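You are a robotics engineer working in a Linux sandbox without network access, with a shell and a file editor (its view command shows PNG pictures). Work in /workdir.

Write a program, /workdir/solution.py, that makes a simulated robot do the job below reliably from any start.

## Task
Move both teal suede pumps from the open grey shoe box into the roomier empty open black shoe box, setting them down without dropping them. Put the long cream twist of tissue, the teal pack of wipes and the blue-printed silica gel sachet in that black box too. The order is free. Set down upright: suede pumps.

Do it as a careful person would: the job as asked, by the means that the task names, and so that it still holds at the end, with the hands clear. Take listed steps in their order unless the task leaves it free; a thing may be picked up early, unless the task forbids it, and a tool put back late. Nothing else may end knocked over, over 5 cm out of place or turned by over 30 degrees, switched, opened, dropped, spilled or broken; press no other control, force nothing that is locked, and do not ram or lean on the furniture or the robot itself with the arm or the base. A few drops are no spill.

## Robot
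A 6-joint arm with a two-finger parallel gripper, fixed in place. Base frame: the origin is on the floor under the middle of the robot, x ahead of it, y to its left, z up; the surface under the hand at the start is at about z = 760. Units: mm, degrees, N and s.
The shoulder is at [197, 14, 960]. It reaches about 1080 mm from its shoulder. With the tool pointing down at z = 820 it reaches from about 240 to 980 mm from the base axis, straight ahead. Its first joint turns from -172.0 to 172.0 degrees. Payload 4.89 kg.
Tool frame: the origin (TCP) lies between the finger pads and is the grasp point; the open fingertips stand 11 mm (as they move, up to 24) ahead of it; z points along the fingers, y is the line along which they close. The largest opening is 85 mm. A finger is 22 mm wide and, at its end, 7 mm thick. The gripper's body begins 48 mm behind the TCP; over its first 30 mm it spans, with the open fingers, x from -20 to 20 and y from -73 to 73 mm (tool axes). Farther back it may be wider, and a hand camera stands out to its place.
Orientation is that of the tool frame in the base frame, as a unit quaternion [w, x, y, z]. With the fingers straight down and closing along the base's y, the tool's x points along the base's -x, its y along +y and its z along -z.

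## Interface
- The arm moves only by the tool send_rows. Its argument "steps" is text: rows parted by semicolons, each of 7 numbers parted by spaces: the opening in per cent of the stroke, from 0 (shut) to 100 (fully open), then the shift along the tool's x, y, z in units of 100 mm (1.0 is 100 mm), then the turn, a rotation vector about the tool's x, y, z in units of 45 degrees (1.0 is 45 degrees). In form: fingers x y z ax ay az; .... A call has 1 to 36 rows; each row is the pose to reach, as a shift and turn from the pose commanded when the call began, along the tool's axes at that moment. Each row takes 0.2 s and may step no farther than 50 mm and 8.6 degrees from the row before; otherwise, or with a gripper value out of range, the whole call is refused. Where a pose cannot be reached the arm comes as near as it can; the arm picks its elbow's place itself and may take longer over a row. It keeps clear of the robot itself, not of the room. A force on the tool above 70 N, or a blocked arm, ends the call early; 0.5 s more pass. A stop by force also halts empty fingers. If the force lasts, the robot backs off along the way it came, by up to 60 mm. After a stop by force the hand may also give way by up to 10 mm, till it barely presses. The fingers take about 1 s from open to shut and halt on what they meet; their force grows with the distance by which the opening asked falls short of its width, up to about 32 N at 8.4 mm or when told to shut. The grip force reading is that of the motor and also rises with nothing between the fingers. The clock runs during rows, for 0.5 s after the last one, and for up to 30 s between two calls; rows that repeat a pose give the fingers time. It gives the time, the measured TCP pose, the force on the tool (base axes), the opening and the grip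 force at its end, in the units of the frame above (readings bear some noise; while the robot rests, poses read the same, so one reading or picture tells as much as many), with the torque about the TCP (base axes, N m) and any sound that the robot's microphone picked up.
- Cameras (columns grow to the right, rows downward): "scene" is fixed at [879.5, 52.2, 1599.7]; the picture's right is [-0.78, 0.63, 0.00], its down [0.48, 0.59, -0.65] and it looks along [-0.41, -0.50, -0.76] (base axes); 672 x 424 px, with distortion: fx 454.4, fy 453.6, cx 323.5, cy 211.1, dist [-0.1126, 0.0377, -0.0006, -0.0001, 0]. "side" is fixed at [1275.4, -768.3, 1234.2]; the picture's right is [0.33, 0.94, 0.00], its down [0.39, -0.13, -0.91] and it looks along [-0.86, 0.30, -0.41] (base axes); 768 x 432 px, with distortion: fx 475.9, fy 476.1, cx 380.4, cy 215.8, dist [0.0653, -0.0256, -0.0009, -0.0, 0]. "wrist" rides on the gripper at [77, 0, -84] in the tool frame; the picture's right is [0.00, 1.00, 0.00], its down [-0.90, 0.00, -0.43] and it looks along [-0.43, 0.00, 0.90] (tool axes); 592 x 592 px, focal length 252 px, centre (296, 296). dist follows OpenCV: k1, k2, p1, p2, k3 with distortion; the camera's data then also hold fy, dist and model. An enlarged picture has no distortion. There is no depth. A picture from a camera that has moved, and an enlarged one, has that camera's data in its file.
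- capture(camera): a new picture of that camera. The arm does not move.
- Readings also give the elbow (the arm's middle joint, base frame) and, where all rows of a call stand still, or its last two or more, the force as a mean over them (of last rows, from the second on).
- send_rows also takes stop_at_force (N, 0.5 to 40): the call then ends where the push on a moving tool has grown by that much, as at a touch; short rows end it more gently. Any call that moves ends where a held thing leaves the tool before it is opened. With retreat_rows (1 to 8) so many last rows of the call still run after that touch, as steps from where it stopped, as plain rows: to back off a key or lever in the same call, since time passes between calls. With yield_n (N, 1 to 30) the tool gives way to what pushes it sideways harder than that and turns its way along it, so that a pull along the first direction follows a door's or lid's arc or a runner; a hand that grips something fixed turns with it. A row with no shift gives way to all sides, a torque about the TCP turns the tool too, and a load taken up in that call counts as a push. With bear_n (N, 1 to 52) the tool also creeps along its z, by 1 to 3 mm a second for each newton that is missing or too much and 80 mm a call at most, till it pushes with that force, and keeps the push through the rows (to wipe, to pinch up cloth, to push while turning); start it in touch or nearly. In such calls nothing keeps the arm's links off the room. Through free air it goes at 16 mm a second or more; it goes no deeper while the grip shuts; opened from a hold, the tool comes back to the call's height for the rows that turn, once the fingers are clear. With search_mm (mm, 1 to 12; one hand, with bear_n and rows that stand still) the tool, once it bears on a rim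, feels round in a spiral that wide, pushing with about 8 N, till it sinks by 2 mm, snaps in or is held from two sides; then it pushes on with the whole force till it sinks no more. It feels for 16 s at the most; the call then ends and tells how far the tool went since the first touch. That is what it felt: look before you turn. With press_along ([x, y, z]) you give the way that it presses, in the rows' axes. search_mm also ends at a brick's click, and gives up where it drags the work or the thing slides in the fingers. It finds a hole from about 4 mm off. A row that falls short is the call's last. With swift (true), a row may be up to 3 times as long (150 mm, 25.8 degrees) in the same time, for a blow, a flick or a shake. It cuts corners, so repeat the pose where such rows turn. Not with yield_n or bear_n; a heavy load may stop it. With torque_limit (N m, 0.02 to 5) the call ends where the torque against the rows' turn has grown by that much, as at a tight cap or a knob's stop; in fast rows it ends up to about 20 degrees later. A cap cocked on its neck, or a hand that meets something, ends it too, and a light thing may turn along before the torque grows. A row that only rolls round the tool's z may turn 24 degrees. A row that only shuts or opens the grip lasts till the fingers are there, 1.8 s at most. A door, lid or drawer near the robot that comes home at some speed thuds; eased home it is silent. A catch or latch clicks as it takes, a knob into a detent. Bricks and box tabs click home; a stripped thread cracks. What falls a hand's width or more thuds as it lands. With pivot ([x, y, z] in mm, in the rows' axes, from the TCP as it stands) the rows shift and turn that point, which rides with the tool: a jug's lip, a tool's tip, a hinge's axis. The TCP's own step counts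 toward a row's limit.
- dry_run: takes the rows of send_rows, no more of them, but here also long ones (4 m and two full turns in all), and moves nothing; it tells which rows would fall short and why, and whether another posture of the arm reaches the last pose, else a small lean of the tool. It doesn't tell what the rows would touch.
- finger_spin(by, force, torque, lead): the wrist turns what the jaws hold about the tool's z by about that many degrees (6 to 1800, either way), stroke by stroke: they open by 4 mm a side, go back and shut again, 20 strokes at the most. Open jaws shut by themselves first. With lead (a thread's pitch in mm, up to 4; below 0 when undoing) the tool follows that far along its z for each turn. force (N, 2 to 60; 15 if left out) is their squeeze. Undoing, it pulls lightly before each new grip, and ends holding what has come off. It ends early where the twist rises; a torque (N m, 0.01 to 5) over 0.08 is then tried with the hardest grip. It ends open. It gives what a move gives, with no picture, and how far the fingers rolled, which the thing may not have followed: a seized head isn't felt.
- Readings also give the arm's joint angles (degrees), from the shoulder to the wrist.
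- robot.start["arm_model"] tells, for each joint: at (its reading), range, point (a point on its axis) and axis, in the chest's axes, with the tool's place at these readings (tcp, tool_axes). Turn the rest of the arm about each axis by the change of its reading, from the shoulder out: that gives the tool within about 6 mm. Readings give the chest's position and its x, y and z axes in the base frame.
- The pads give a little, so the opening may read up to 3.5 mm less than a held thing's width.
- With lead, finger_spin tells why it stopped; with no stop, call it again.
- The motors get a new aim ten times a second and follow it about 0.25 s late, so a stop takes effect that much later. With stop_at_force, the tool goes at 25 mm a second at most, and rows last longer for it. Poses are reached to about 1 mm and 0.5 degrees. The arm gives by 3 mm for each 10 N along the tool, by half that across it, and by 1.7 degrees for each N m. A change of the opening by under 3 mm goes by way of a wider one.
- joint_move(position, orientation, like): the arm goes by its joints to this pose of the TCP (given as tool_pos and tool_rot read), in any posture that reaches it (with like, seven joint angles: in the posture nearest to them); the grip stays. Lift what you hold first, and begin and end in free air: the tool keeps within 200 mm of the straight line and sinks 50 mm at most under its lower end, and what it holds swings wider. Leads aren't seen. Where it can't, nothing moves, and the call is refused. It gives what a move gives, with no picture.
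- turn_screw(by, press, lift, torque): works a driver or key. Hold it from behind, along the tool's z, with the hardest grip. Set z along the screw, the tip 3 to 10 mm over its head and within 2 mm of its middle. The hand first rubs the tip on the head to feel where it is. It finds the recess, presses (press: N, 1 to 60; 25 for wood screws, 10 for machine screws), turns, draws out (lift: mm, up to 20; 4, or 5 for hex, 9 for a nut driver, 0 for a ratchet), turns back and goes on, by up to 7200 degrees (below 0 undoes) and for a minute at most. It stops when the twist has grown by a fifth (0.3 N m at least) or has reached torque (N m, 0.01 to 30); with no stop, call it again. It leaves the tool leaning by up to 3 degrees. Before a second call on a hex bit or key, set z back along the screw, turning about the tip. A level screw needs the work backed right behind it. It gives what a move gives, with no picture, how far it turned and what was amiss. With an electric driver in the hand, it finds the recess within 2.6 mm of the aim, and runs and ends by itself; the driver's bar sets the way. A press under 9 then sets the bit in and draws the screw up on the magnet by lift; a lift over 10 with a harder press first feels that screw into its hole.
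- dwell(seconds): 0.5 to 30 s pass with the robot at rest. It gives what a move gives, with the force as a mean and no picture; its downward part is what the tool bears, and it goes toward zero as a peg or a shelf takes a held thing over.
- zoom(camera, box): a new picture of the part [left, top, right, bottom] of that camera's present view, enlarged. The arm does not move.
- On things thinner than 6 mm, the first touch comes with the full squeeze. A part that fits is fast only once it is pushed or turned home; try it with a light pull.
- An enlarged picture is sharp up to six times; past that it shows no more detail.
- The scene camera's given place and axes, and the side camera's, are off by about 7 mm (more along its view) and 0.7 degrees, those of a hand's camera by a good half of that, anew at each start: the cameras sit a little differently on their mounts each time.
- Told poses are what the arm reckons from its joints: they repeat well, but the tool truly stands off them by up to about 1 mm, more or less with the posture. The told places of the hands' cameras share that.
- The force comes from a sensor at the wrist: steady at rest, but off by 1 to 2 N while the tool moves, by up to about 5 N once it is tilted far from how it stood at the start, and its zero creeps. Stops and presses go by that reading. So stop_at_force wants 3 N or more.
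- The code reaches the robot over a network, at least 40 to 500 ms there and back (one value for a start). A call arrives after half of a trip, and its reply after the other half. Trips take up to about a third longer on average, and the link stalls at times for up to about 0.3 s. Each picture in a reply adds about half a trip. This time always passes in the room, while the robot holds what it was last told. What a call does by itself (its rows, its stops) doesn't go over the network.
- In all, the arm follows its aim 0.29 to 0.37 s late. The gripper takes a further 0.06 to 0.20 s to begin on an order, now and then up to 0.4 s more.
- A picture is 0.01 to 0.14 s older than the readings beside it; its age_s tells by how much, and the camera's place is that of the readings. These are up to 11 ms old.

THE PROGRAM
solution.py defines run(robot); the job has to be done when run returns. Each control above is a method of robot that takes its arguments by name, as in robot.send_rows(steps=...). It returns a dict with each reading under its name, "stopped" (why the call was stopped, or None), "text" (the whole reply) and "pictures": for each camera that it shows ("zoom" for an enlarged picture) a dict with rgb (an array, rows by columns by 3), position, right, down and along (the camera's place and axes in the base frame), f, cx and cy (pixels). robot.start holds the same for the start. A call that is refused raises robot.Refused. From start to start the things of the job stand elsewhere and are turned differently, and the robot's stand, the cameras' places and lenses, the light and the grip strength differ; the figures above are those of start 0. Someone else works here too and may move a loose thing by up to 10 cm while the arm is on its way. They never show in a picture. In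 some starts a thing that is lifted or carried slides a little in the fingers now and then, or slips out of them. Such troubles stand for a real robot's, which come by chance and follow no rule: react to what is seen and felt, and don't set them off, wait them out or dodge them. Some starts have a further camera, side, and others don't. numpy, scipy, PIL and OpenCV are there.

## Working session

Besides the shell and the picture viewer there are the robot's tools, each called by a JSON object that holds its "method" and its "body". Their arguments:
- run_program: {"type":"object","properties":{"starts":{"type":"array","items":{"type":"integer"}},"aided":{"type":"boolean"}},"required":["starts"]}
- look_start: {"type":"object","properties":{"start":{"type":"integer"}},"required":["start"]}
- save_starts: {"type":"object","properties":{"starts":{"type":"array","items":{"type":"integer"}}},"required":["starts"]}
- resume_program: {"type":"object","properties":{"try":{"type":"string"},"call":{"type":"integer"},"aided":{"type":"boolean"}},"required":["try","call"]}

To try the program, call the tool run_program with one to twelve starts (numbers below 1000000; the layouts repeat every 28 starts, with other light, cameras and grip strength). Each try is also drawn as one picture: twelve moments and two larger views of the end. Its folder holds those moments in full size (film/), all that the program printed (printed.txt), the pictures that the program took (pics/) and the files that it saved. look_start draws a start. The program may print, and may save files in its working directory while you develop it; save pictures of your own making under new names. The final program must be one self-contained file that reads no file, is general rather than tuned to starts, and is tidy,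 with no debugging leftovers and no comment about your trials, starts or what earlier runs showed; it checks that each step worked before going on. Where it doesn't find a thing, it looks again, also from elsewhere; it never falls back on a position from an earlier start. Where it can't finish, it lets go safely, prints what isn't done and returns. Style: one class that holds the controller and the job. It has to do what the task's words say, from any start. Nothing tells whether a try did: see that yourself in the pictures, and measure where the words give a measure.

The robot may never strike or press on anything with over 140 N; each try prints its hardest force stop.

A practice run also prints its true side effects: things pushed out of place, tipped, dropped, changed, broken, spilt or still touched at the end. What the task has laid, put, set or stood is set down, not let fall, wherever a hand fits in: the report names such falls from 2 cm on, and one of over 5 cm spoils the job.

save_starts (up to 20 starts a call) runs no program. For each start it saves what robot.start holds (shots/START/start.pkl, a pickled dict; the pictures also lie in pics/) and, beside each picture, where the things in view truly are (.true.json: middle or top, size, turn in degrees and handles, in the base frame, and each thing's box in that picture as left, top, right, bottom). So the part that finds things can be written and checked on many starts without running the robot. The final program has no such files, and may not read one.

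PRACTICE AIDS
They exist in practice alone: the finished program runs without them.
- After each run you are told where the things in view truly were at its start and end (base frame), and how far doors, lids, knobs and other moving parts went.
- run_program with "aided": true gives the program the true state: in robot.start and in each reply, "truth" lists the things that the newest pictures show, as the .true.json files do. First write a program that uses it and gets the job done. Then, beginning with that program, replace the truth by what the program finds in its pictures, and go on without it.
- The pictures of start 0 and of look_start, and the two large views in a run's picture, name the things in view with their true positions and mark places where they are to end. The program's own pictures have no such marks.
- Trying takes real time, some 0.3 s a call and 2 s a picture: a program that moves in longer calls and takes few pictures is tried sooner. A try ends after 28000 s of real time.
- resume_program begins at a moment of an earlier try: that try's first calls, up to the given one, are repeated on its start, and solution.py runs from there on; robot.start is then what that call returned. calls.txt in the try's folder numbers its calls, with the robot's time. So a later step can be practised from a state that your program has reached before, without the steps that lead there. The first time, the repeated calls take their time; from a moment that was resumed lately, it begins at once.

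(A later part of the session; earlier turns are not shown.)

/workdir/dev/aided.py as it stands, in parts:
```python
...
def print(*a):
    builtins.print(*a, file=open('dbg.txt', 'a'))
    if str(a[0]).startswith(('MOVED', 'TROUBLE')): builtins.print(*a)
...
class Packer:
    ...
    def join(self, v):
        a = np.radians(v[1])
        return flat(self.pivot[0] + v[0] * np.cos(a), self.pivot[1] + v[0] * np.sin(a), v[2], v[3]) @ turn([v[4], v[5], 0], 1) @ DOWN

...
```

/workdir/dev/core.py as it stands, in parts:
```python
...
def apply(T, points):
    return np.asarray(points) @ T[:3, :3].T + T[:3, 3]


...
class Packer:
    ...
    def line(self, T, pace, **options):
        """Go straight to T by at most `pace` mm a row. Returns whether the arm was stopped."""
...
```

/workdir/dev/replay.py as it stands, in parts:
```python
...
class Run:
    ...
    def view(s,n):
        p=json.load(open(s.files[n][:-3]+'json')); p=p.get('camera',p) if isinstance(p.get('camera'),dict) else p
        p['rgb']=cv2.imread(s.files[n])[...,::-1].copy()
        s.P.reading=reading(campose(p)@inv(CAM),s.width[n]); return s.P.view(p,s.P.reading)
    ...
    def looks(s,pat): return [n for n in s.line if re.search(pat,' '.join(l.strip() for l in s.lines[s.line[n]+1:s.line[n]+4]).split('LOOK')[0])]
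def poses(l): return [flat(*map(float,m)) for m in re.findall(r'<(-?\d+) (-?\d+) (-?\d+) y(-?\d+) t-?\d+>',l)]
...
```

View /workdir/runs/020_start6/film.png

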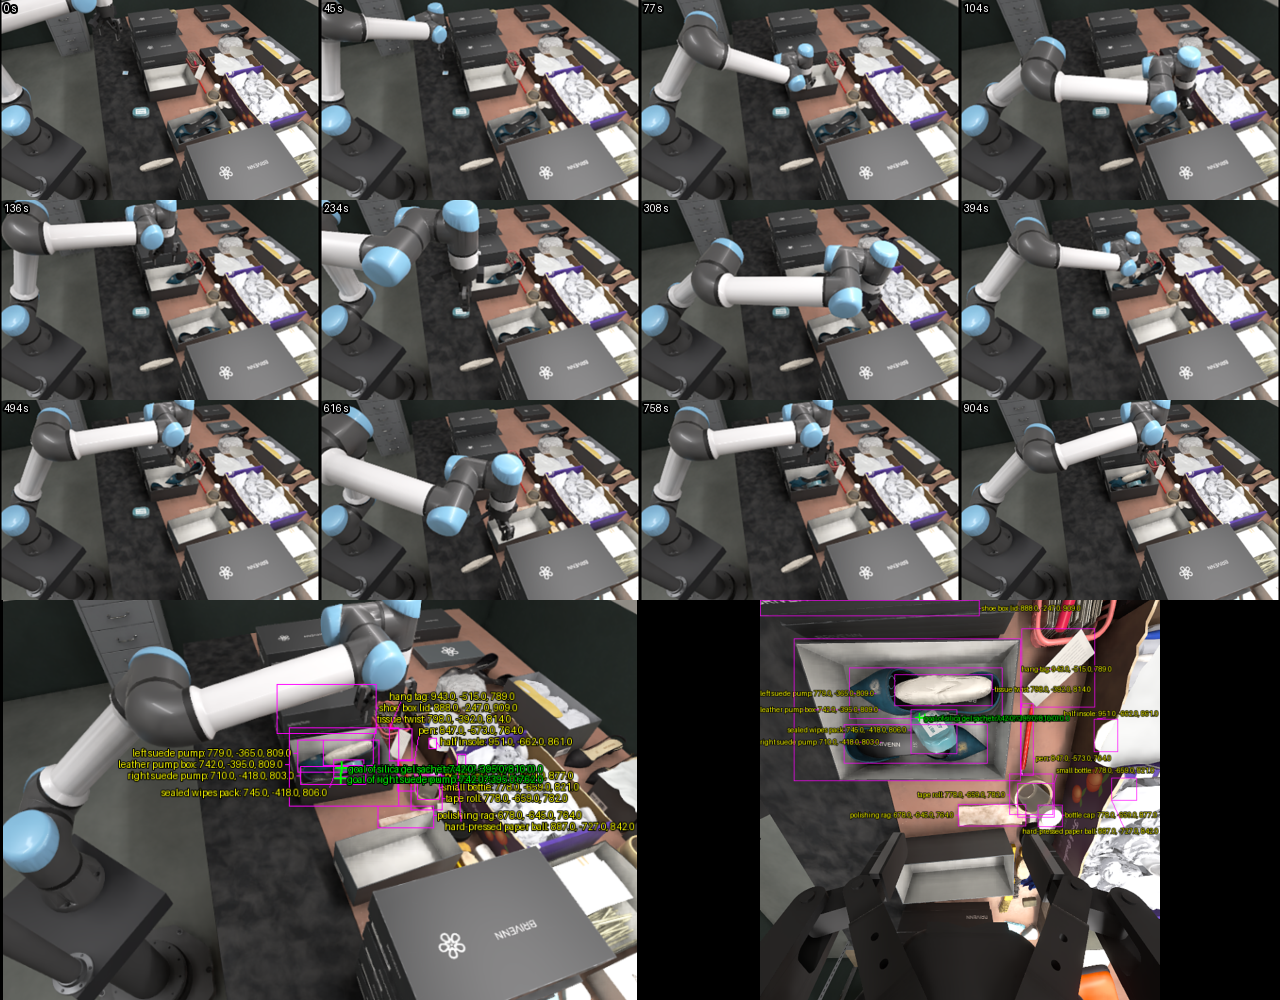

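```bash
cd /workdir/dev; cat > rag.py <<'EOF'
from replay import *
rows=[];ims=[]
for d in sorted(glob.glob('/workdir/runs/01[3458]_*')):
    R=Run(os.path.basename(d)); ns=R.looks('fit grey')
    if not ns: continue
    n=ns[0]; v=R.view(n); txt='\n'.join(R.lines[R.line[n]:R.line[n]+14])
    m=re.findall(r'fit_pump left \[1\] <[^>]*> True +=> \((\S+) (<[^>]*>)',txt)
    if not m: continue
    T=poses(max(m,key=lambda e:float(e[0]))[1])[0]
    c=cv2.GaussianBlur(v.rgb.astype(np.float32),(0,0),0.8)+8; gb=np.log(c[...,1]/c[...,2]); tint=np.log(c[...,1:].mean(2)/c[...,0]); gb0=np.median(gb[abs(tint)<0.2+abs(tint).min()])
    q=apply(inv(v.pose)@T,[(-45,-130,30),(45,-130,30),(45,130,30),(-45,130,30)])@v.K.T; mask=cv2.fillPoly(np.zeros(gb.shape,np.uint8),[np.int32(q[:,:2]/q[:,2:])],1)
    t=(v.maps['teal']>0.6)&(v.clear>0); big=cv2.dilate(mask,np.ones((121,121)))
    print(os.path.basename(d)[9:].ljust(7),'%.2f'%gb0,'pump',np.percentile(gb[t&(mask>0)]-gb0,(1,10,50,90)),'other',np.percentile(gb[t&(big==0)]-gb0,(10,50,90)) if (t&(big==0)).sum()>50 else '',*[e[0] for e in m])
EOF
python rag.py
```

```text
1045    0.05 pump [-0.2  -0.19 -0.17 -0.14] other [-0.71 -0.65 -0.58] 0.82 0.00 0.65 0.36
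12350   0.04 pump [-0.21 -0.19 -0.17 -0.14] other [-0.74 -0.69 -0.63] 0.00 0.00 0.77 0.60
150001  -0.03 pump [-0.22 -0.2  -0.17 -0.14] other [-0.7  -0.65 -0.57] 0.81 0.00 0.69 0.00
203     0.02 pump [-0.19 -0.19 -0.17 -0.14] other [-0.69 -0.64 -0.57] 0.73 0.00 0.61 0.00
333338  0.06 pump [-0.2  -0.18 -0.16 -0.13] other [-0.68 -0.61 -0.53] 0.78 0.44 0.36 0.00
40023   0.09 pump [-0.2  -0.19 -0.17 -0.14] other [-0.7  -0.63 -0.55] 0.79 0.00 0.34 0.63
486     -0.03 pump [-0.21 -0.2  -0.18 -0.14] other [-0.7  -0.62 -0.07] 0.82 0.00 0.42 0.69
500012  0.00 pump [-0.21 -0.19 -0.16 -0.13] other [-0.72 -0.66 -0.59] 0.00 0.80 0.00 0.32
765439  -0.00 pump [-0.22 -0.2  -0.17 -0.14] other [-0.72 -0.66 -0.59] 0.00 0.83 0.38 0.66
7776    0.06 pump [-0.2  -0.19 -0.17 -0.14] other [-0.7  -0.65 -0.59] 0.78 0.00 0.67 0.00
88885   0.06 pump [-0.21 -0.2  -0.17 -0.14] other [-0.7  -0.65 -0.58] 0.82 0.00 0.65 0.00
999981  0.04 pump [-0.22 -0.19 -0.17 -0.13] other [-0.76 -0.69 -0.62] 0.00 0.00 0.78 0.00
31      0.04 pump [-0.2  -0.19 -0.17 -0.14] other [-0.7  -0.65 -0.59] 0.78 0.00 0.67 0.38
36      0.03 pump [-0.21 -0.19 -0.17 -0.14] other [-0.7  -0.63 -0.56] 0.80 0.00 0.65 0.00
39      0.04 pump [-0.2  -0.19 -0.16 -0.13] other [-0.72 -0.67 -0.6 ] 0.62 0.77 0.00 0.00
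43      0.01 pump [-0.22 -0.2  -0.17 -0.13] other [-0.72 -0.64 -0.57] 0.82 0.00 0.66 0.00
44      0.03 pump [-0.2  -0.18 -0.17 -0.13] other [-0.73 -0.68 -0.62] 0.78 0.00 0.00 0.00
45      0.04 pump [-0.19 -0.18 -0.16 -0.13] other [-0.71 -0.66 -0.59] 0.00 0.00 0.77 0.00
47      0.01 pump [-0.23 -0.2  -0.17 -0.13] other [-0.73 -0.66 -0.59] 0.81 0.00 0.00 0.65
49      0.01 pump [-0.2  -0.19 -0.17 -0.13] other [-0.7  -0.64 -0.57] 0.83 0.00 0.67 0.34
50      0.03 pump [-0.21 -0.19 -0.17 -0.14] other [-0.71 -0.65 -0.59] 0.79 0.00 0.66 0.38
53      -0.03 pump [-0.22 -0.2  -0.17 -0.14] other [-0.7  -0.66 -0.57] 0.79 0.00 0.00 0.00
55      0.04 pump [-0.21 -0.19 -0.17 -0.14] other [-0.74 -0.68 -0.63] 0.60 0.00 0.74 0.00
57      0.05 pump [-0.21 -0.19 -0.17 -0.13] other [-0.73 -0.67 -0.59] 0.77 0.00 0.00 0.00
2000    0.05 pump [-0.2  -0.19 -0.17 -0.14] other [-0.69 -0.63 -0.56] 0.75 0.44 0.35 0.00
3001    -0.00 pump [-0.21 -0.19 -0.17 -0.14] other [-0.7  -0.63 -0.56] 0.79 0.00 0.66 0.37
4002    0.04 pump [-0.22 -0.2  -0.17 -0.14] other [-0.7  -0.64 -0.57] 0.79 0.37 0.45 0.00
5003    0.08 pump [-0.2  -0.19 -0.17 -0.14] other [-0.69 -0.62 -0.56] 0.79 0.00 0.38 0.65
65      0.04 pump [-0.2  -0.19 -0.17 -0.14] other [-0.74 -0.67 -0.59] 0.78 0.59 0.00 0.00
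67      0.04 pump [-0.21 -0.19 -0.17 -0.14] other [-0.7  -0.65 -0.58] 0.79 0.00 0.66 0.39
75      0.03 pump [-0.22 -0.19 -0.17 -0.13] other [-0.7  -0.64 -0.57] 0.79 0.00 0.00 0.64
81      0.07 pump [-0.19 -0.19 -0.17 -0.14] other [-0.72 -0.66 -0.57] 0.00 0.75 0.00 0.00
268853  -0.01 pump [-0.21 -0.19 -0.17 -0.14] other [-0.74 -0.69 -0.55] 0.00 0.78 0.00 0.00
376951  0.03 pump [-0.21 -0.19 -0.17 -0.13] other [-0.71 -0.64 -0.58] 0.79 0.00 0.65 0.00
556792  0.04 pump [-0.21 -0.19 -0.17 -0.13] other [-0.7  -0.63 -0.56] 0.81 0.43 0.46 0.00
654159  0.07 pump [-0.2  -0.19 -0.17 -0.14] other [-0.68 -0.62 -0.56] 0.78 0.00 0.66 0.00
684704  -0.02 pump [-0.21 -0.2  -0.17 -0.13] other [-0.71 -0.65 -0.58] 0.83 0.00 0.70 0.39
724985  0.04 pump [-0.2  -0.19 -0.17 -0.14] other [-0.74 -0.68 -0.59] 0.00 0.77 0.00 0.00
776839  0.00 pump [-0.2  -0.19 -0.17 -0.13] other [-0.71 -0.64 -0.57] 0.82 0.00 0.69 0.37
778820  0.07 pump [-0.19 -0.18 -0.17 -0.14] other [-0.68 -0.61 -0.54] 0.77 0.00 0.34 0.00
834824  0.01 pump [-0.22 -0.19 -0.17 -0.13] other [-0.7  -0.64 -0.56] 0.77 0.00 0.68 0.37
883388  0.05 pump [-0.21 -0.19 -0.17 -0.14] other [-0.74 -0.69 -0.63] 0.00 0.77 0.00 0.00
968127  0.04 pump [-0.2  -0.18 -0.17 -0.13] other [-0.72 -0.67 -0.61] 0.00 0.76 0.00 0.00
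989230  0.04 pump [-0.2  -0.19 -0.17 -0.13] other [-0.72 -0.67 -0.51] 0.78 0.00 0.00 0.29
```

```bash
cd /workdir/dev && wc -l core.py && sed -n 1,330p core.py
```

```text
927 core.py
"""Pack two suede pumps, a tissue twist, a pack of wipes and a silica gel sachet into the black shoe box.

Poses are 4 x 4 matrices in the base frame (mm, degrees). A thing's own frame has its origin under
its middle, y along its length (toward a pump's toe) and z up. All seeing is done with the wrist camera.
"""
import itertools
from types import SimpleNamespace

import cv2
import numpy as np
from numpy.linalg import inv, norm
from scipy import ndimage
from scipy.optimize import least_squares, minimize
from scipy.spatial.transform import Rotation

X, Y, Z = np.eye(3)
BENCH, FLOOR, RIM = 760.0, 762.0, 857.0    # heights of the bench top and of a box's floor and rim
CLUTTER, STACKS = 900.0, 1130.0            # heights allowed for what stands behind and beside the boxes
OPEN = 85.0

# The sachet lies under an arch, the left pump overlaps the right one in the grey box,
# and the tissue and the wipes rest on the pumps.
ORDER = ('sachet', 'left', 'right', 'tissue', 'wipes')
BOXES = ('black', 'grey')
PUMPS = {'left': 1, 'right': -1}
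TITLE = {'black': 'black box', 'grey': 'grey box', 'left': 'left pump', 'right': 'right pump',
         'tissue': 'tissue twist', 'wipes': 'pack of wipes', 'sachet': 'silica gel sachet'}
SIZE = {'black': (183, 283, 97), 'grey': (134, 281, 97), 'left': (76, 251, 81), 'right': (76, 251, 81),
        'tissue': (33, 160, 34), 'wipes': (66, 94, 26), 'sachet': (34, 36, 4)}
GRIPPED = {'left': 7, 'right': 7, 'tissue': 32, 'wipes': 65, 'sachet': 35}

# The teal parts of the left pump, as pairs of points on the sole's edge and on the top line.
VAMP = np.array([[-20, 5, 12, -22, 10, 16], [-26, 23, 8, -26, 25, 16], [-31, 53, 5, -22, 43, 27],
                 [-19, 87, 8, -11, 50, 34], [0, 124, 9, 3, 52, 35], [23, 93, 7, 20, 51, 33],
                 [40, 60, 9, 33, 42, 32], [37, 27, 8, 36, 23, 18], [28, 5, 12, 29, 7, 16]], float).reshape(-1, 2, 3)
COUNTER = np.array([[22, -49, 33, 24, -53, 34], [25, -72, 41, 26, -71, 52], [28, -90, 40, 28, -92, 64],
                    [23, -108, 45, 24, -107, 75], [14, -119, 45, 15, -118, 77], [0, -123, 46, 0, -120, 82]],
                   float).reshape(-1, 2, 3)
COUNTER = np.vstack([COUNTER, COUNTER[-2::-1] * (-1, 1, 1)])

# Rounds of looking over the bench: reach, bearing, height, yaw and forward pitch of the hand.
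TOURS = (((560, -62, 1160, -62, 0), (600, -18, 1160, -18, 0), (600, -35, 1100, 45, 0),
          (560, -42, 1100, -130, 0), (720, -42, 1130, -42, 15)),
         ((640, -70, 1170, -110, 0), (700, -52, 1170, -52, 5), (540, -40, 1170, -40, 0),
          (700, -28, 1170, 10, 5), (660, -5, 1170, 35, 0)))


def turn(axis, degrees):
    T = np.eye(4)
    T[:3, :3] = Rotation.from_rotvec(np.multiply(axis, degrees), degrees=True).as_matrix()
    return T


def shift(x, y, z):
    T = np.eye(4)
    T[:3, 3] = x, y, z
    return T


def flat(x, y, z, yaw):
    return shift(x, y, z) @ turn(Z, yaw)


def apply(T, points):
    return np.asarray(points) @ T[:3, :3].T + T[:3, 3]


def yaw_of(T):
    return np.degrees(np.arctan2(T[1, 0], T[0, 0]))


def tilt_of(T):
    return np.degrees(np.arccos(np.clip(T[2, 2], -1, 1)))


def ramp(values, zero, one):
    return np.clip((values - zero) / (one - zero), 0, 1)


DOWN = turn(Y, 180)
MIDDLE = shift(0, 0, 35)    # of a pump


class Trouble(Exception):
    """A step did not work out."""


class Packer:
    def __init__(self, robot):
        self.robot, self.reading, self.opening = robot, robot.start, OPEN
        self.at = {}               # where each box and thing was last seen or put
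        self.packed = set()        # things seen lying in the black box
        self.held = self.hold = None   # the thing in the fingers, and its pose in the tool frame
        self.upset = set()         # things whose handling went wrong, so that they may lean
        self.doubted = None        # the last place at which a close look did not show the thing
        self.bumps = []            # tool poses on the way down to which the hand met something
        self.mount = np.eye(4)     # correction of the wrist camera's told pose
        self.bay = None            # the free stretch of bench between the stacks
        model, chest = robot.start['arm_model'], np.array(robot.start['chest position'])
        P, A = np.array(model['point']) + chest, np.array(model['axis'])
        self.links = SimpleNamespace(
            pivot=P[0], tool=(model['tcp'] + chest - P[5]) @ A[6], wrist=abs((P[6] - P[5]) @ A[5]),
            side=(P[5] - P[0]) @ A[1], wrist_side=(P[5] - P[4]) @ A[1],
            upper=norm(np.cross(P[3] - P[1], A[1])), fore=norm(np.cross(P[4] - P[3], A[1])))

    # ---------------------------------------------------------------- the job

    def run(self):
        faults = {}
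        try:
            self.survey()
            for name in 2 * ORDER:    # the second round takes up what something else was in the way of
                if name not in self.packed:
                    faults[name] = self.pack(name)
            self.inspect(faults)
        except (Trouble, self.robot.Refused) as trouble:
            self.let_go()
            faults.update({name: str(trouble) for name in ORDER if name not in self.packed})
        for name, fault in faults.items():
            if fault:
                print(f'Not done: {TITLE[name]} ({fault}).')
        if not any(faults.values()):
            print('Done: all five things lie in the black box and the pumps stand upright.')

    def survey(self):
        views = self.tour(TOURS[0])
        self.calibrate([self.view(self.robot.start['pictures']['wrist'], self.robot.start)] + views)
        for again in (False, True):
            if again:
                views = self.tour(TOURS[1])
            if all(name in self.at or self.spot(name, views) for name in BOXES) and self.chart(views):
                break
        else:
            raise Trouble('the two open boxes were not found')
        for name in ORDER:
            if name not in PUMPS:
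                self.spot(name, views)

    def pack(self, name):
        """Bring one thing into the black box. Returns None, or what went wrong last."""
        fault = 'it does not stay in the box'
        for tries_left in range(6, -1, -1):
            try:
                if not self.find(name):
                    return 'it was not found'
                if self.is_home(name):
                    if name == 'left' and self.at[name][:3, 1] @ self.at['black'][:3, 1] < 0:
                        self.at['black'] = self.at['black'] @ turn(Z, 180)
                    self.packed.add(name)
                    return None
                if tries_left and self.pick(name):
                    self.place(name)
            except (Trouble, self.robot.Refused) as trouble:
                fault = str(trouble)
                self.upset.add(name)
                self.let_go()
        return fault

    def inspect(self, faults):
        """A last look into the box; a thing that is no longer in place is packed again."""
        views = [self.look_at('black')]
        self.spot('black', views, near=self.at['black'])
        for name in ORDER[1:]:
            if name in self.packed and not (self.confirm(name, views) and self.is_home(name)):
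                self.packed.discard(name)
                faults[name] = self.pack(name)

    def is_home(self, name):
        """In the black box; a pump must stand upright, and the first must leave room for the second."""
        T = self.at[name]
        if name == 'left' and 'right' not in self.packed and all(
                apply(inv(goal) @ T, [(0, -100, 0), (0, 50, 0)])[:, 0].min() < -14 or goal[:3, 1] @ T[:3, 1] < 0
                for goal in self.goals(name)):
            return False
        return self.box_at(T) == 'black' and (name not in PUMPS or tilt_of(T) < 10)

    def box_at(self, T):
        return next((box for box in BOXES if box in self.at
                     and np.all(abs((inv(self.at[box]) @ T)[:2, 3]) < np.array(SIZE[box][:2]) / 2)), None)

    def pick(self, name):
        """Grip and lift a thing. Returns False if it had to be drawn into the open first."""
        T, grasp = self.at[name], self.choose_grasp(name)
        if grasp is None:
            self.drag(name)
            return False
        target = T @ grasp.pose
        self.grip(grasp.opening)
        self.travel(self.hover(target))
        if self.line(T @ shift(0, 0, 45) @ grasp.pose, 5, stop_at_force=6):
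            self.bumps.append(target)
            raise Trouble('something stands in the way of the hand')
        seen_twice = self.doubted is not None and norm((T - self.doubted)[:3, 3]) < 6
        if not seen_twice and not self.confirm(name, [self.look()], slack=11):
            self.doubted = T
            raise Trouble('it was moved')
        self.at[name] = T
        if self.line(shift(0, 0, 3 if name == 'sachet' else 0) @ target, 5, stop_at_force=5):
            if self.pose()[2, 3] > target[2, 3] + 6:
                self.bumps.append(target)
                raise Trouble('the fingers met something on the way down')
        if name == 'sachet':
            self.line(shift(0, 0, -9) @ target, 1, stop_at_force=3)
            growth = self.tip(GRIPPED[name]) - self.tip(grasp.opening)
            self.line(shift(0, 0, growth + 0.5) @ self.pose(), 5)
        self.grip(0)
        if not self.grips(name):
            self.grip(grasp.opening)
            raise Trouble('the fingers did not close on it')
        self.held, self.hold, self.origin = name, inv(grasp.pose), self.pose()
        if self.line(self.hover(target), 12):
            raise Trouble('it caught on something while being lifted')
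        return True

    def place(self, name):
        allowed = 8 if name in PUMPS else 15
        for _ in range(4):
            rating, goal = self.choose_goal(name, self.hold)
            if rating < -3:
                raise Trouble('the hand cannot reach its place in the box')
            self.travel(self.hover(goal @ inv(self.hold), goal[2, 3]))
            if not self.confirm('black', [self.look()], slack=9):
                if not self.find('black'):
                    raise Trouble('the black box was not found')
                continue
            target = goal @ inv(self.hold)
            early = self.lower(target, FLOOR - goal[2, 3])
            if early < allowed:
                self.release(shift(0, 0, 0 if name in PUMPS else early) @ goal)
                self.upset.discard(name)
                return
            self.bumps.append(target)
            self.rise()
            self.find('black')
            allowed = 20 if name in PUMPS else 32    # a second early touch means that it hangs lower in the fingers
        raise Trouble('it does not go down into the box')

    def lower(self, target, depth=0):
        """Lower what is held till it rests on something. Returns how far above the target that was."""
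        if not self.line(shift(0, 0, 16) @ target, 5, stop_at_force=6):
            if not self.line(shift(0, 0, depth - 15) @ target, 1.5, stop_at_force=6 if self.held in PUMPS else 3):
                raise Trouble('nothing was felt under it')
        return self.pose()[2, 3] - target[2, 3]

    def release(self, place):
        name, self.held = self.held, None
        self.at[name] = place
        self.grip(min(OPEN, self.reading['grip_width'] + (16 if name in PUMPS else 10)))
        self.rise()

    def let_go(self):
        """End up with empty fingers above the boxes; what is held goes back to where it was taken from."""
        try:
            if self.held:
                self.rise()
                self.travel(self.hover(self.origin))
        except (Trouble, self.robot.Refused):
            pass
        try:
            if self.held:
                here = self.pose()
                self.lower(shift(0, 0, BENCH - (here @ self.hold)[2, 3]) @ here)
        except (Trouble, self.robot.Refused):
            pass
        try:
            if self.held:
                self.release(self.pose() @ self.hold)
            self.rise()
        except (Trouble, self.robot.Refused):
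            pass

    def drag(self, name):
        """Draw a small thing away from a wall with the shut fingertips, so that the open hand fits round it."""
        if name in PUMPS:
            raise Trouble('there is no room for the hand at its heel')
        top = self.at[name][:3, 3] + (0, 0, SIZE[name][2])
        blocks, depth = self.obstacles(skip=[name]), lambda p: apply(inv(self.bay.frame), p)[1]
        ways = [apply(turn(Z, a), 55 * X) for a in range(0, 360, 20)]
        way = max((w for w in ways if depth(top + w) > min(depth(top), -240)),
                  key=lambda w: self.gap(np.array([[*top + w * s, 0] for s in (0.5, 1)]), blocks).sum())
        hands = [shift(*top) @ turn(np.cross(Z, way) / 55, lean) @ turn(Z, yaw) @ DOWN @ shift(0, 0, -self.tip(0))
                 for lean in (0, 10, 20, 30) for yaw in range(0, 360, 15)]
        rate = lambda T: min(self.rate(shift(*way * s) @ T, 0, top[2], blocks) for s in (0, 1)) - tilt_of(T @ DOWN) / 10
        hand = max(hands, key=rate)
        if rate(hand) < -2:
            raise Trouble('there is no room for the hand round it')
        self.grip(0)
        self.travel(self.hover(hand, top[2]))
        self.line(shift(0, 0, 14) @ hand, 5, stop_at_force=5)
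        if not self.line(shift(0, 0, -12) @ hand, 1.5, stop_at_force=4) or self.pose()[2, 3] > hand[2, 3] + 8:
            raise Trouble('the fingertips did not land on it')
        self.send([self.pose()] * 5, bear_n=6)
        self.line(shift(*way) @ self.pose(), 4, bear_n=6)
        self.at[name] = shift(*way) @ self.at[name]
        self.rise()

    # ---------------------------------------------------------------- planning

    def grasps(self, name):
        """Ways to hold a thing: a pump by one wall of its heel counter, the others across their width."""
        if name in PUMPS:
            for wall, lean, flip in itertools.product((-1, 1), (0, 10, 15, 20, 25, 30, -10), (90, 270)):
                tip = shift(25.5 * wall, -86 - lean / 6, 44 + 11 * np.sin(np.radians(abs(lean))))
                pose = tip @ turn(X, -lean) @ turn(Z, flip) @ DOWN @ shift(0, 0, -self.tip(GRIPPED[name]))
                yield SimpleNamespace(pose=pose, opening=26, cost=abs(lean) / 5 + 3 * (pose[1, 0] < 0))
            return
        thin = name == 'sachet'
        for yaw, lean, play in itertools.product(range(90, 450, 90 if thin else 180),
                                                 (0,) if thin else (0, 10, -10), (20, 13)):
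            tip = shift(0, 0, (0.5 if thin else 6) + 11 * np.sin(np.radians(abs(lean))))
            pose = tip @ turn(Z, yaw) @ turn(Y, lean) @ DOWN @ shift(0, 0, -self.tip(GRIPPED[name]))
            yield SimpleNamespace(pose=pose, opening=min(OPEN, GRIPPED[name] + play),
                                  cost=abs(lean) / 5 + (20 - play) / 3)

    def goals(self, name):
        """Places in the black box. Once the left pump is in, the box's y points toward that pump's toe."""
        box = self.at['black'] @ shift(0, 0, FLOOR - BENCH)
        frames = [box] if 'left' in self.packed else [box, box @ turn(Z, 180)]
        for B in frames:
            if name == 'left':
                yield B @ shift(32.5, 0, 0)
            elif name == 'right':
                yield B @ flat(-43.5, 0, 0, 180)
            elif name == 'sachet' and self.packed:
                yield from (B @ flat(-29, 0, 52 if 'wipes' in self.packed else 30, a) for a in range(0, 360, 90))
            elif name == 'sachet':
                yield from (B @ flat(x, y, 0, a) for x, y in ((33, -45), (-43, 45)) for a in range(0, 360, 90))
            elif name == 'wipes':
                yield from (B @ flat(-29, y, 30, a) for y in (0, -30, 30) for a in (90, 270))
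            elif 'left' in self.packed:
```

```bash
cd /workdir/dev && sed -n 330,640p core.py
```

```text
            elif 'left' in self.packed:
                seat = self.at['left'] @ shift(0, -38, 30)
                yield from (seat @ turn(Y, -roll) @ turn(X, -15) @ turn(Z, a) for roll in (0, 8) for a in (0, 180))
            else:
                yield from (B @ flat(25, 0, 0, a) for a in (0, 180))

    def choose_goal(self, name, hold):
        """The place with the most room for the hand, and its rating; the middle of the box's length is preferred."""
        blocks, box = self.obstacles(skip=[name] if name in PUMPS else ORDER), inv(self.at['black'])
        return max(((self.rate(goal @ inv(hold), GRIPPED[name] + 10, goal[2, 3], blocks)
                     - (name == 'wipes') * abs((box @ goal)[1, 3]) / 6, goal)
                    for goal in self.goals(name)), key=lambda entry: entry[0])

    def choose_grasp(self, name):
        """The grasp with the most room both where the thing is taken and where it is put."""
        T, blocks, options = self.at[name], self.obstacles(skip=[name]), []
        for grasp in self.grasps(name):
            taking = self.rate(T @ grasp.pose, grasp.opening, FLOOR, blocks)
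            if taking > (0 if name in PUMPS else 2):
                putting = self.choose_goal(name, inv(grasp.pose))[0]
                options.append((min(taking, putting) + 0.3 * max(taking, putting) - grasp.cost, putting, grasp))
        if not options:
            return None
        _, putting, grasp = max(options, key=lambda entry: entry[0])
        if putting < -3:
            raise Trouble('the hand cannot reach its place in the box')
        return grasp

    def hover(self, T, bottom=FLOOR):
        """The pose straight over T that brings a thing's underside well above the rims, as far as reach allows.
        A pump is carried higher, since its toe may sag."""
        poses = [shift(0, 0, RIM + margin - bottom) @ T for margin in range(101 if self.held in PUMPS else 45, 20, -8)]
        return next((P for P in poses if self.reachable(P, 20)), poses[-1])

    def rate(self, T, opening, bottom, blocks):
        """Room (mm) on the way down to T, less a little for awkward postures and more for earlier bumps."""
        top = self.hover(T, bottom)
        if not (self.reachable(T) and self.reachable(top)):
            return -1000
        room = min(self.clearance(shift(0, 0, h) @ T, opening, blocks) for h in np.linspace(0, top[2, 3] - T[2, 3], 7))
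        bumps = sum(norm((T - B)[:2, 3]) < 12 and norm((T - B)[:3, :3]) < 0.2 for B in self.bumps)
        return (min(12, room) - 9 * bumps
                - max(0, 20 - self.arm(top).spare) / 4 - max(0, abs(self.arm(T).roll) - 90) / 40)

    @staticmethod
    def tip(opening):
        """How far the fingertips stand ahead of the TCP."""
        return np.sqrt(57.5 ** 2 - (opening / 2 - 5.5) ** 2) - 33

    def hand(self, opening):
        """Spheres (x, y, z, radius) that cover the hand, in the tool frame; the fingers come first."""
        tip, half = self.tip(opening), opening / 2
        link = np.linspace((half + 25.5, tip - 47), (57.5 + opening / 14, -64 - opening / 3.6), 5)
        spheres = []
        for side, edge in itertools.product((-1, 1), repeat=2):
            spheres += [(7.5 * edge, side * (half + 3.5), tip - 3.5, 3.5)]
            spheres += [(4 * edge, side * (half + 7), tip - back, 7) for back in (14, 26, 38)]
            spheres += [(9 * edge, side * y, z, 6.5) for y, z in link]
        spheres += [(-42, y, z, 14) for y in (-6, 6) for z in (-93, -110)]
        spheres += [(81, -10, -100, 18), (81, 10, -100, 18), (55, 0, -112, 10), (0, 0, -66, 21)]
        spheres += [(0, -24, -112, 16), (0, 24, -112, 16), (-24, 0, -112, 14), (24, 0, -112, 14)]
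        spheres += [(0, 0, z, 41) for z in (-140, -175, -210, -245, -270)]
        return np.array(spheres, float)

    def load(self):
        """Spheres that cover what is held, in the tool frame."""
        if not self.held:
            return np.zeros((0, 4))
        a, b, c = np.array(SIZE[self.held]) / 2
        r = min(a, c, 20)
        centres = [(x * (1 - 0.8 * (self.held in PUMPS and y > 90)), y, r)
                   for x in (r - a, a - r) for y in np.linspace(r - b, b - r, 9)]
        return np.c_[apply(self.hold, centres), np.full(len(centres), r)]

    def arm(self, T):
        """The arm's posture for a tool pose: reach to spare, the last joint's angle, and spheres over its links."""
        L = self.links
        centre = T[:3, 3] - L.tool * T[:3, 2] - L.pivot
        swing = np.arctan2(centre[1], centre[0]) - np.arcsin(min(1, L.side / np.hypot(*centre[:2])))
        out, side = np.array([np.cos(swing), np.sin(swing), 0]), np.array([-np.sin(swing), np.cos(swing), 0])
        link = np.cross(T[:3, 2], side)
        link /= norm(link)
        wrist = centre - L.wrist * link
        span = np.hypot(wrist @ out, wrist[2])
        bend = np.arccos(np.clip((span ** 2 + L.upper ** 2 - L.fore ** 2) / (2 * span * L.upper), -1, 1))
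        rise = np.arctan2(wrist[2], wrist @ out) + bend
        end, elbow = wrist - L.wrist_side * side, L.upper * (np.cos(rise) * out + np.sin(rise) * Z)
        points = np.array([wrist, wrist + 25 * side, wrist - 60 * side, end - 18 * side, *np.linspace(end, elbow, 6)])
        return SimpleNamespace(spare=min(L.upper + L.fore - span, wrist @ out - 130),
                               roll=np.degrees(np.arctan2(link @ T[:3, 1], -link @ T[:3, 0])),
                               spheres=np.c_[points + L.pivot, np.full(len(points), 44)])

    def reachable(self, T, margin=6):
        posture = self.arm(T)
        return posture.spare > margin and abs(posture.roll) < 168

    def obstacles(self, skip=()):
        """Blocks (pose, half sizes) to keep off: box walls, loose things, and all that lies outside the bay."""
        blocks = []
        for name, T in self.at.items():
            a, b, c = np.array(SIZE[name]) / 2
            if name in BOXES:
                blocks += [(T @ shift(s * (a - 2), 0, c), (2, b, c)) for s in (-1, 1)]
                blocks += [(T @ shift(0, s * (b - 2), c), (a, 2, c)) for s in (-1, 1)]
            elif name in PUMPS and name not in skip:
                blocks += [(T @ shift(0, -92, c), (28, 32, c)), (T @ shift(0, 30, 14), (30, 92, 14))]
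            elif name not in skip and name != 'sachet':
                blocks.append((T @ shift(0, 0, c), (a, b, c)))
        if self.bay:
            frame, corners = self.bay.frame, apply(inv(self.bay.frame), self.corners())
            low, high = min(self.bay.low, corners[:, 0].min()), max(self.bay.high, corners[:, 0].max())
            blocks.append((frame @ shift(0, corners[:, 1].max() + 500, 0), (1000, 500, CLUTTER - BENCH)))
            blocks += [(frame @ shift(u, 500 - 50, 0), (500, 500, STACKS - BENCH)) for u in (low - 500, high + 500)]
        return blocks

    @staticmethod
    def gap(spheres, blocks):
        """Each sphere's distance from the nearest block."""
        if not blocks:
            return np.full(len(spheres), 1000.0)
        poses, halves = np.array([b[0] for b in blocks]), np.array([b[1] for b in blocks])
        q = abs((spheres[:, :3] - poses[:, None, :3, 3]) @ poses[:, :3, :3]) - halves[:, None]
        return (norm(np.maximum(q, 0), axis=2) + np.minimum(q.max(2), 0)).min(0) - spheres[:, 3]

    def clearance(self, T, opening, blocks, load=np.zeros((0, 4))):
        """Least room round the hand. The wrist rides high, so its nearness to the stacks only counts a little."""
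        spheres = np.vstack([self.hand(opening), load])
        spheres[:, :3] = apply(T, spheres[:, :3])
        wrist = self.gap(self.arm(T).spheres, blocks).min()
        return min(self.gap(spheres, blocks).min(), max(wrist, 9 + wrist / 20))

    # ---------------------------------------------------------------- moving

    def pose(self, reading=None):
        reading = reading or self.reading
        T = shift(*reading['tool_pos'])
        T[:3, :3] = Rotation.from_quat(np.roll(reading['tool_rot'], -1)).as_matrix()
        return T

    def send(self, poses, **options):
        """Run through the poses. Returns whether the arm was stopped; raises if the held thing is gone."""
        for first in range(0, len(poses), 36):
            steps = [inv(self.pose()) @ T for T in poses[first:first + 36]]
            rows = [(100 * self.opening / OPEN, *D[:3, 3] / 100,
                     *Rotation.from_matrix(D[:3, :3]).as_rotvec(degrees=True) / 45) for D in steps]
            text = ';'.join(' '.join(f'{value:.4f}' for value in row) for row in rows)
            self.reading = self.robot.send_rows(steps=text, **options)
            if self.held and self.reading['stopped'] and not options:
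                self.reading = {**self.robot.dwell(seconds=1), 'stopped': self.reading['stopped']}
            if self.held and not self.grips(self.held):
                name, self.held = self.held, None
                T = self.pose() @ self.hold
                self.at[name] = flat(*T[:2, 3], FLOOR, yaw_of(T))
                raise Trouble('it slipped out of the fingers')
            if self.reading['stopped']:
                return True
        return False

    def grips(self, name):
        return abs(self.reading['grip_width'] - GRIPPED[name]) < (4 if name in PUMPS else 9)

    def grip(self, opening):
        self.opening = opening
        self.send([self.pose()])

    def line(self, T, pace, **options):
        """Go straight to T by at most `pace` mm a row. Returns whether the arm was stopped."""
        start = self.pose()
        D = inv(start) @ T
        spin = Rotation.from_matrix(D[:3, :3]).as_rotvec(degrees=True)
        count = int(np.ceil(max(norm(D[:3, 3]) / pace, norm(spin) / 6, 1)))
        return self.send([start @ shift(*D[:3, 3] * s) @ turn(spin, s) for s in np.arange(1, count + 1) / count],
                         **options)

    def rise(self):
        here = self.pose()
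        spheres = np.vstack([self.hand(self.reading['grip_width']), self.load()])
        top = self.hover(here, (apply(here, spheres[:, :3])[:, 2] - spheres[:, 3]).min())
        if top[2, 3] > here[2, 3] + 3 and self.line(top, 12):
            raise Trouble('the hand caught on something while rising')

    def to_polar(self, T):
        """A tool pose as reach, bearing, height, yaw and lean (two parts), which blend without winding the wrist."""
        axis = np.cross(-Z, T[:3, 2])
        lean = axis / max(norm(axis), 1e-9) * tilt_of(T @ DOWN)
        d = T[:3, 3] - self.links.pivot
        bearing = np.degrees(np.arctan2(d[1], d[0]))
        yaw = (yaw_of(turn(-lean, 1) @ T @ DOWN) - bearing + 190) % 360 + bearing - 190
        return np.array([np.hypot(*d[:2]), bearing, T[2, 3], yaw, *apply(turn(Z, -yaw), lean)[:2]])

    def from_polar(self, v):
        x, y, _ = self.links.pivot + apply(turn(Z, v[1]), v[0] * X)
        return flat(x, y, v[2], v[3]) @ turn([v[4], v[5], 0], 1) @ DOWN

    def route(self, stations):
        pace, spin = (28, 6) if self.held else (45, 8)
        path = []
        for a, b in zip(stations, stations[1:]):
            d = b - a
            length = norm([d[0], max(a[0], b[0]) * np.radians(d[1]), d[2]])
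            rows = max(length / pace, (abs(d[3]) + np.hypot(d[4], d[5]) * (1 + abs(d[3]) / 180)) / spin)
            if rows > 0.02:
                speed = np.r_[0.5, np.ones(int(np.ceil(rows))), 0.5]
                path += [self.from_polar(a + d * s) for s in np.cumsum(speed) / speed.sum()]
        return path

    def travel(self, T):
        """Go to T directly if that is clear, else by way of the free air nearer to the robot and higher up."""
        here, blocks, load = self.pose(), self.obstacles(skip=[self.held]), self.load()
        a, b = self.to_polar(here), self.to_polar(T)
        room = lambda P: self.clearance(P, max(self.opening, self.reading['grip_width']), blocks, load)
        best = None
        for height, reach in [(0, 2000)] + list(itertools.product((0, 1000, 1060, 1160), (800, 700, 600, 500))):
            via = [np.r_[min(v[0], reach), v[1], max(v[2], height), v[3:]] for v in (a, b)]
            path = self.route([a, *via, b])
            if not path:
                return
            if not all(self.reachable(P, 2) for P in path):
                continue
            rooms = np.array([room(P) for P in path])
            steps = np.arange(len(path))
            wanted = np.minimum(25, np.minimum(room(here) + steps, rooms[-1] + steps[::-1]) - 2)
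            if best is None or (rooms - wanted).min() > best[0]:
                best = (rooms - wanted).min(), rooms.min(), path
            if best[0] >= 0:
                break
        if best is None or best[1] < min(0, room(here) - 2):
            raise Trouble('there is no free way for the arm')
        if self.send(best[2]) or norm(self.pose()[:3, 3] - T[:3, 3]) > 8:
            raise Trouble('the arm did not get where it was sent')

    # ---------------------------------------------------------------- looking

    def tour(self, stations):
        views = []
        for reach, bearing, height, yaw, pitch in stations:
            self.travel(self.from_polar([reach, bearing, height, yaw, 0, -pitch]))
            views.append(self.look())
        return views

    def look_at(self, name, aside=0):
        """Look down on a box or thing with its length across the picture; `aside` shifts the camera along it."""
        T, blocks, now = self.at[name], self.obstacles(skip=[self.held]), self.to_polar(self.pose())
        point = apply(T, aside * Y)
        bearing = self.to_polar(shift(*point) @ DOWN)[1] - 8
        if not self.held:
            self.opening = OPEN
        options = []
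        for yaw, lean, distance in itertools.product(range(0, 360, 30), range(0, 45, 5), (320, 380)):
            P = (flat(*point[:2], 810, bearing) @ turn(Y, -lean) @ turn(Z, yaw_of(T) + yaw - bearing) @ DOWN
                 @ shift(-77, 0, 84 - distance))
            if self.reachable(P, 12):
                skew = abs(np.sin(np.radians(yaw))) * (SIZE[name][1] > 200)
                options.append((abs(self.to_polar(P)[3] - now[3]) / 25 + lean / 2 + 12 * skew + distance / 20, P))
        for _, P in sorted(options, key=lambda entry: entry[0]):
            if self.clearance(P, self.opening, blocks, self.load()) > 20:
                self.travel(P)
                return self.look()
        raise Trouble('there is no place to look from')

    def find(self, name):
        """Look for a box or thing where it was; failing that, all over the bench. Returns whether it was found."""
        if name in PUMPS and name not in self.at:
            self.at[name] = self.at['grey']
        for stations in TOURS[::-1]:
            if name in self.at and self.seek(name):
                return True
            views = self.tour(stations)
            for other in dict.fromkeys((*BOXES, name)):
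                self.spot(other, views)
        return name in self.at and self.seek(name)

    def seek(self, name):
        """Look at the last known place from above and, if need be, from either side of there."""
        box, views = self.box_at(self.at[name]), []
        may_lean = name in PUMPS and (name in self.upset or box != 'grey')
        for aside in (0, 70, -70):
            views.append(self.look_at(box or name, aside))
            if box and not self.spot(box, views, near=self.at[box]) and not may_lean:
                continue
            if name == box or box == 'black' and not (may_lean and name in self.upset) and self.confirm(name, views):
                return True
            if (len(views) == 3 or not may_lean) and self.spot(name, views, near=self.at[name]):
                return True
        return False

    def look(self):
        return self.view(self.robot.capture(camera='wrist')['pictures']['wrist'], self.reading)

    def view(self, picture, reading):
        """A picture with its camera, its colour maps, and a mask of what the hand and its load leave in sight."""
        U, _, V = np.linalg.svd(np.array([picture['right'], picture['down'], picture['along']]).T)
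        told = shift(*picture['position'])
        told[:3, :3] = U @ V
        f, cx, cy = picture['f'], picture['cx'], picture['cy']
        view = SimpleNamespace(rgb=picture['rgb'], pose=told @ self.mount, K=np.array([[f, 0, cx], [0, f, cy], [0, 0, 1]]))
        colour = cv2.GaussianBlur(view.rgb.astype(np.float32), (0, 0), 0.8) + 8
        red, green, _ = (colour / np.maximum(200, np.percentile(colour, 99.8, axis=(0, 1)))).T.swapaxes(1, 2)
        tint = np.log(colour[..., 1:].mean(2) / colour[..., 0])
        tint -= np.median(tint[abs(tint) < 0.2 + abs(tint).min()])
        light = ramp(green, 0.5, 0.75) * ramp(tint, -0.2, -0.12)
        view.maps = {'edge': np.log(colour + 12), 'light': light, 'teal': ramp(tint, 0.08, 0.48) * (1 - light),
                     'blue': ramp(green, 0.45, 0.6) * ramp(tint, 0.03, 0.15) * ramp(red, 0.99, 0.94),
                     'pink': ramp(tint, -0.16, -0.24) * ramp(green, 0.25, 0.35),
                     'lining': ramp(abs(tint), 0.14, 0.08) * ramp(green, 0.22, 0.34)}
        view.clear = np.ones(tint.shape, np.uint8)
        view.clear[int(cy + 0.5 * f):] = 0
        spheres = np.vstack([self.hand(reading['grip_width'])[:36], self.load()])
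        for centre, radius in zip(apply(inv(view.pose) @ self.pose(reading), spheres[:, :3]), spheres[:, 3]):
            if centre[2] > 15:
                u, v, _ = view.K @ centre / centre[2]
```

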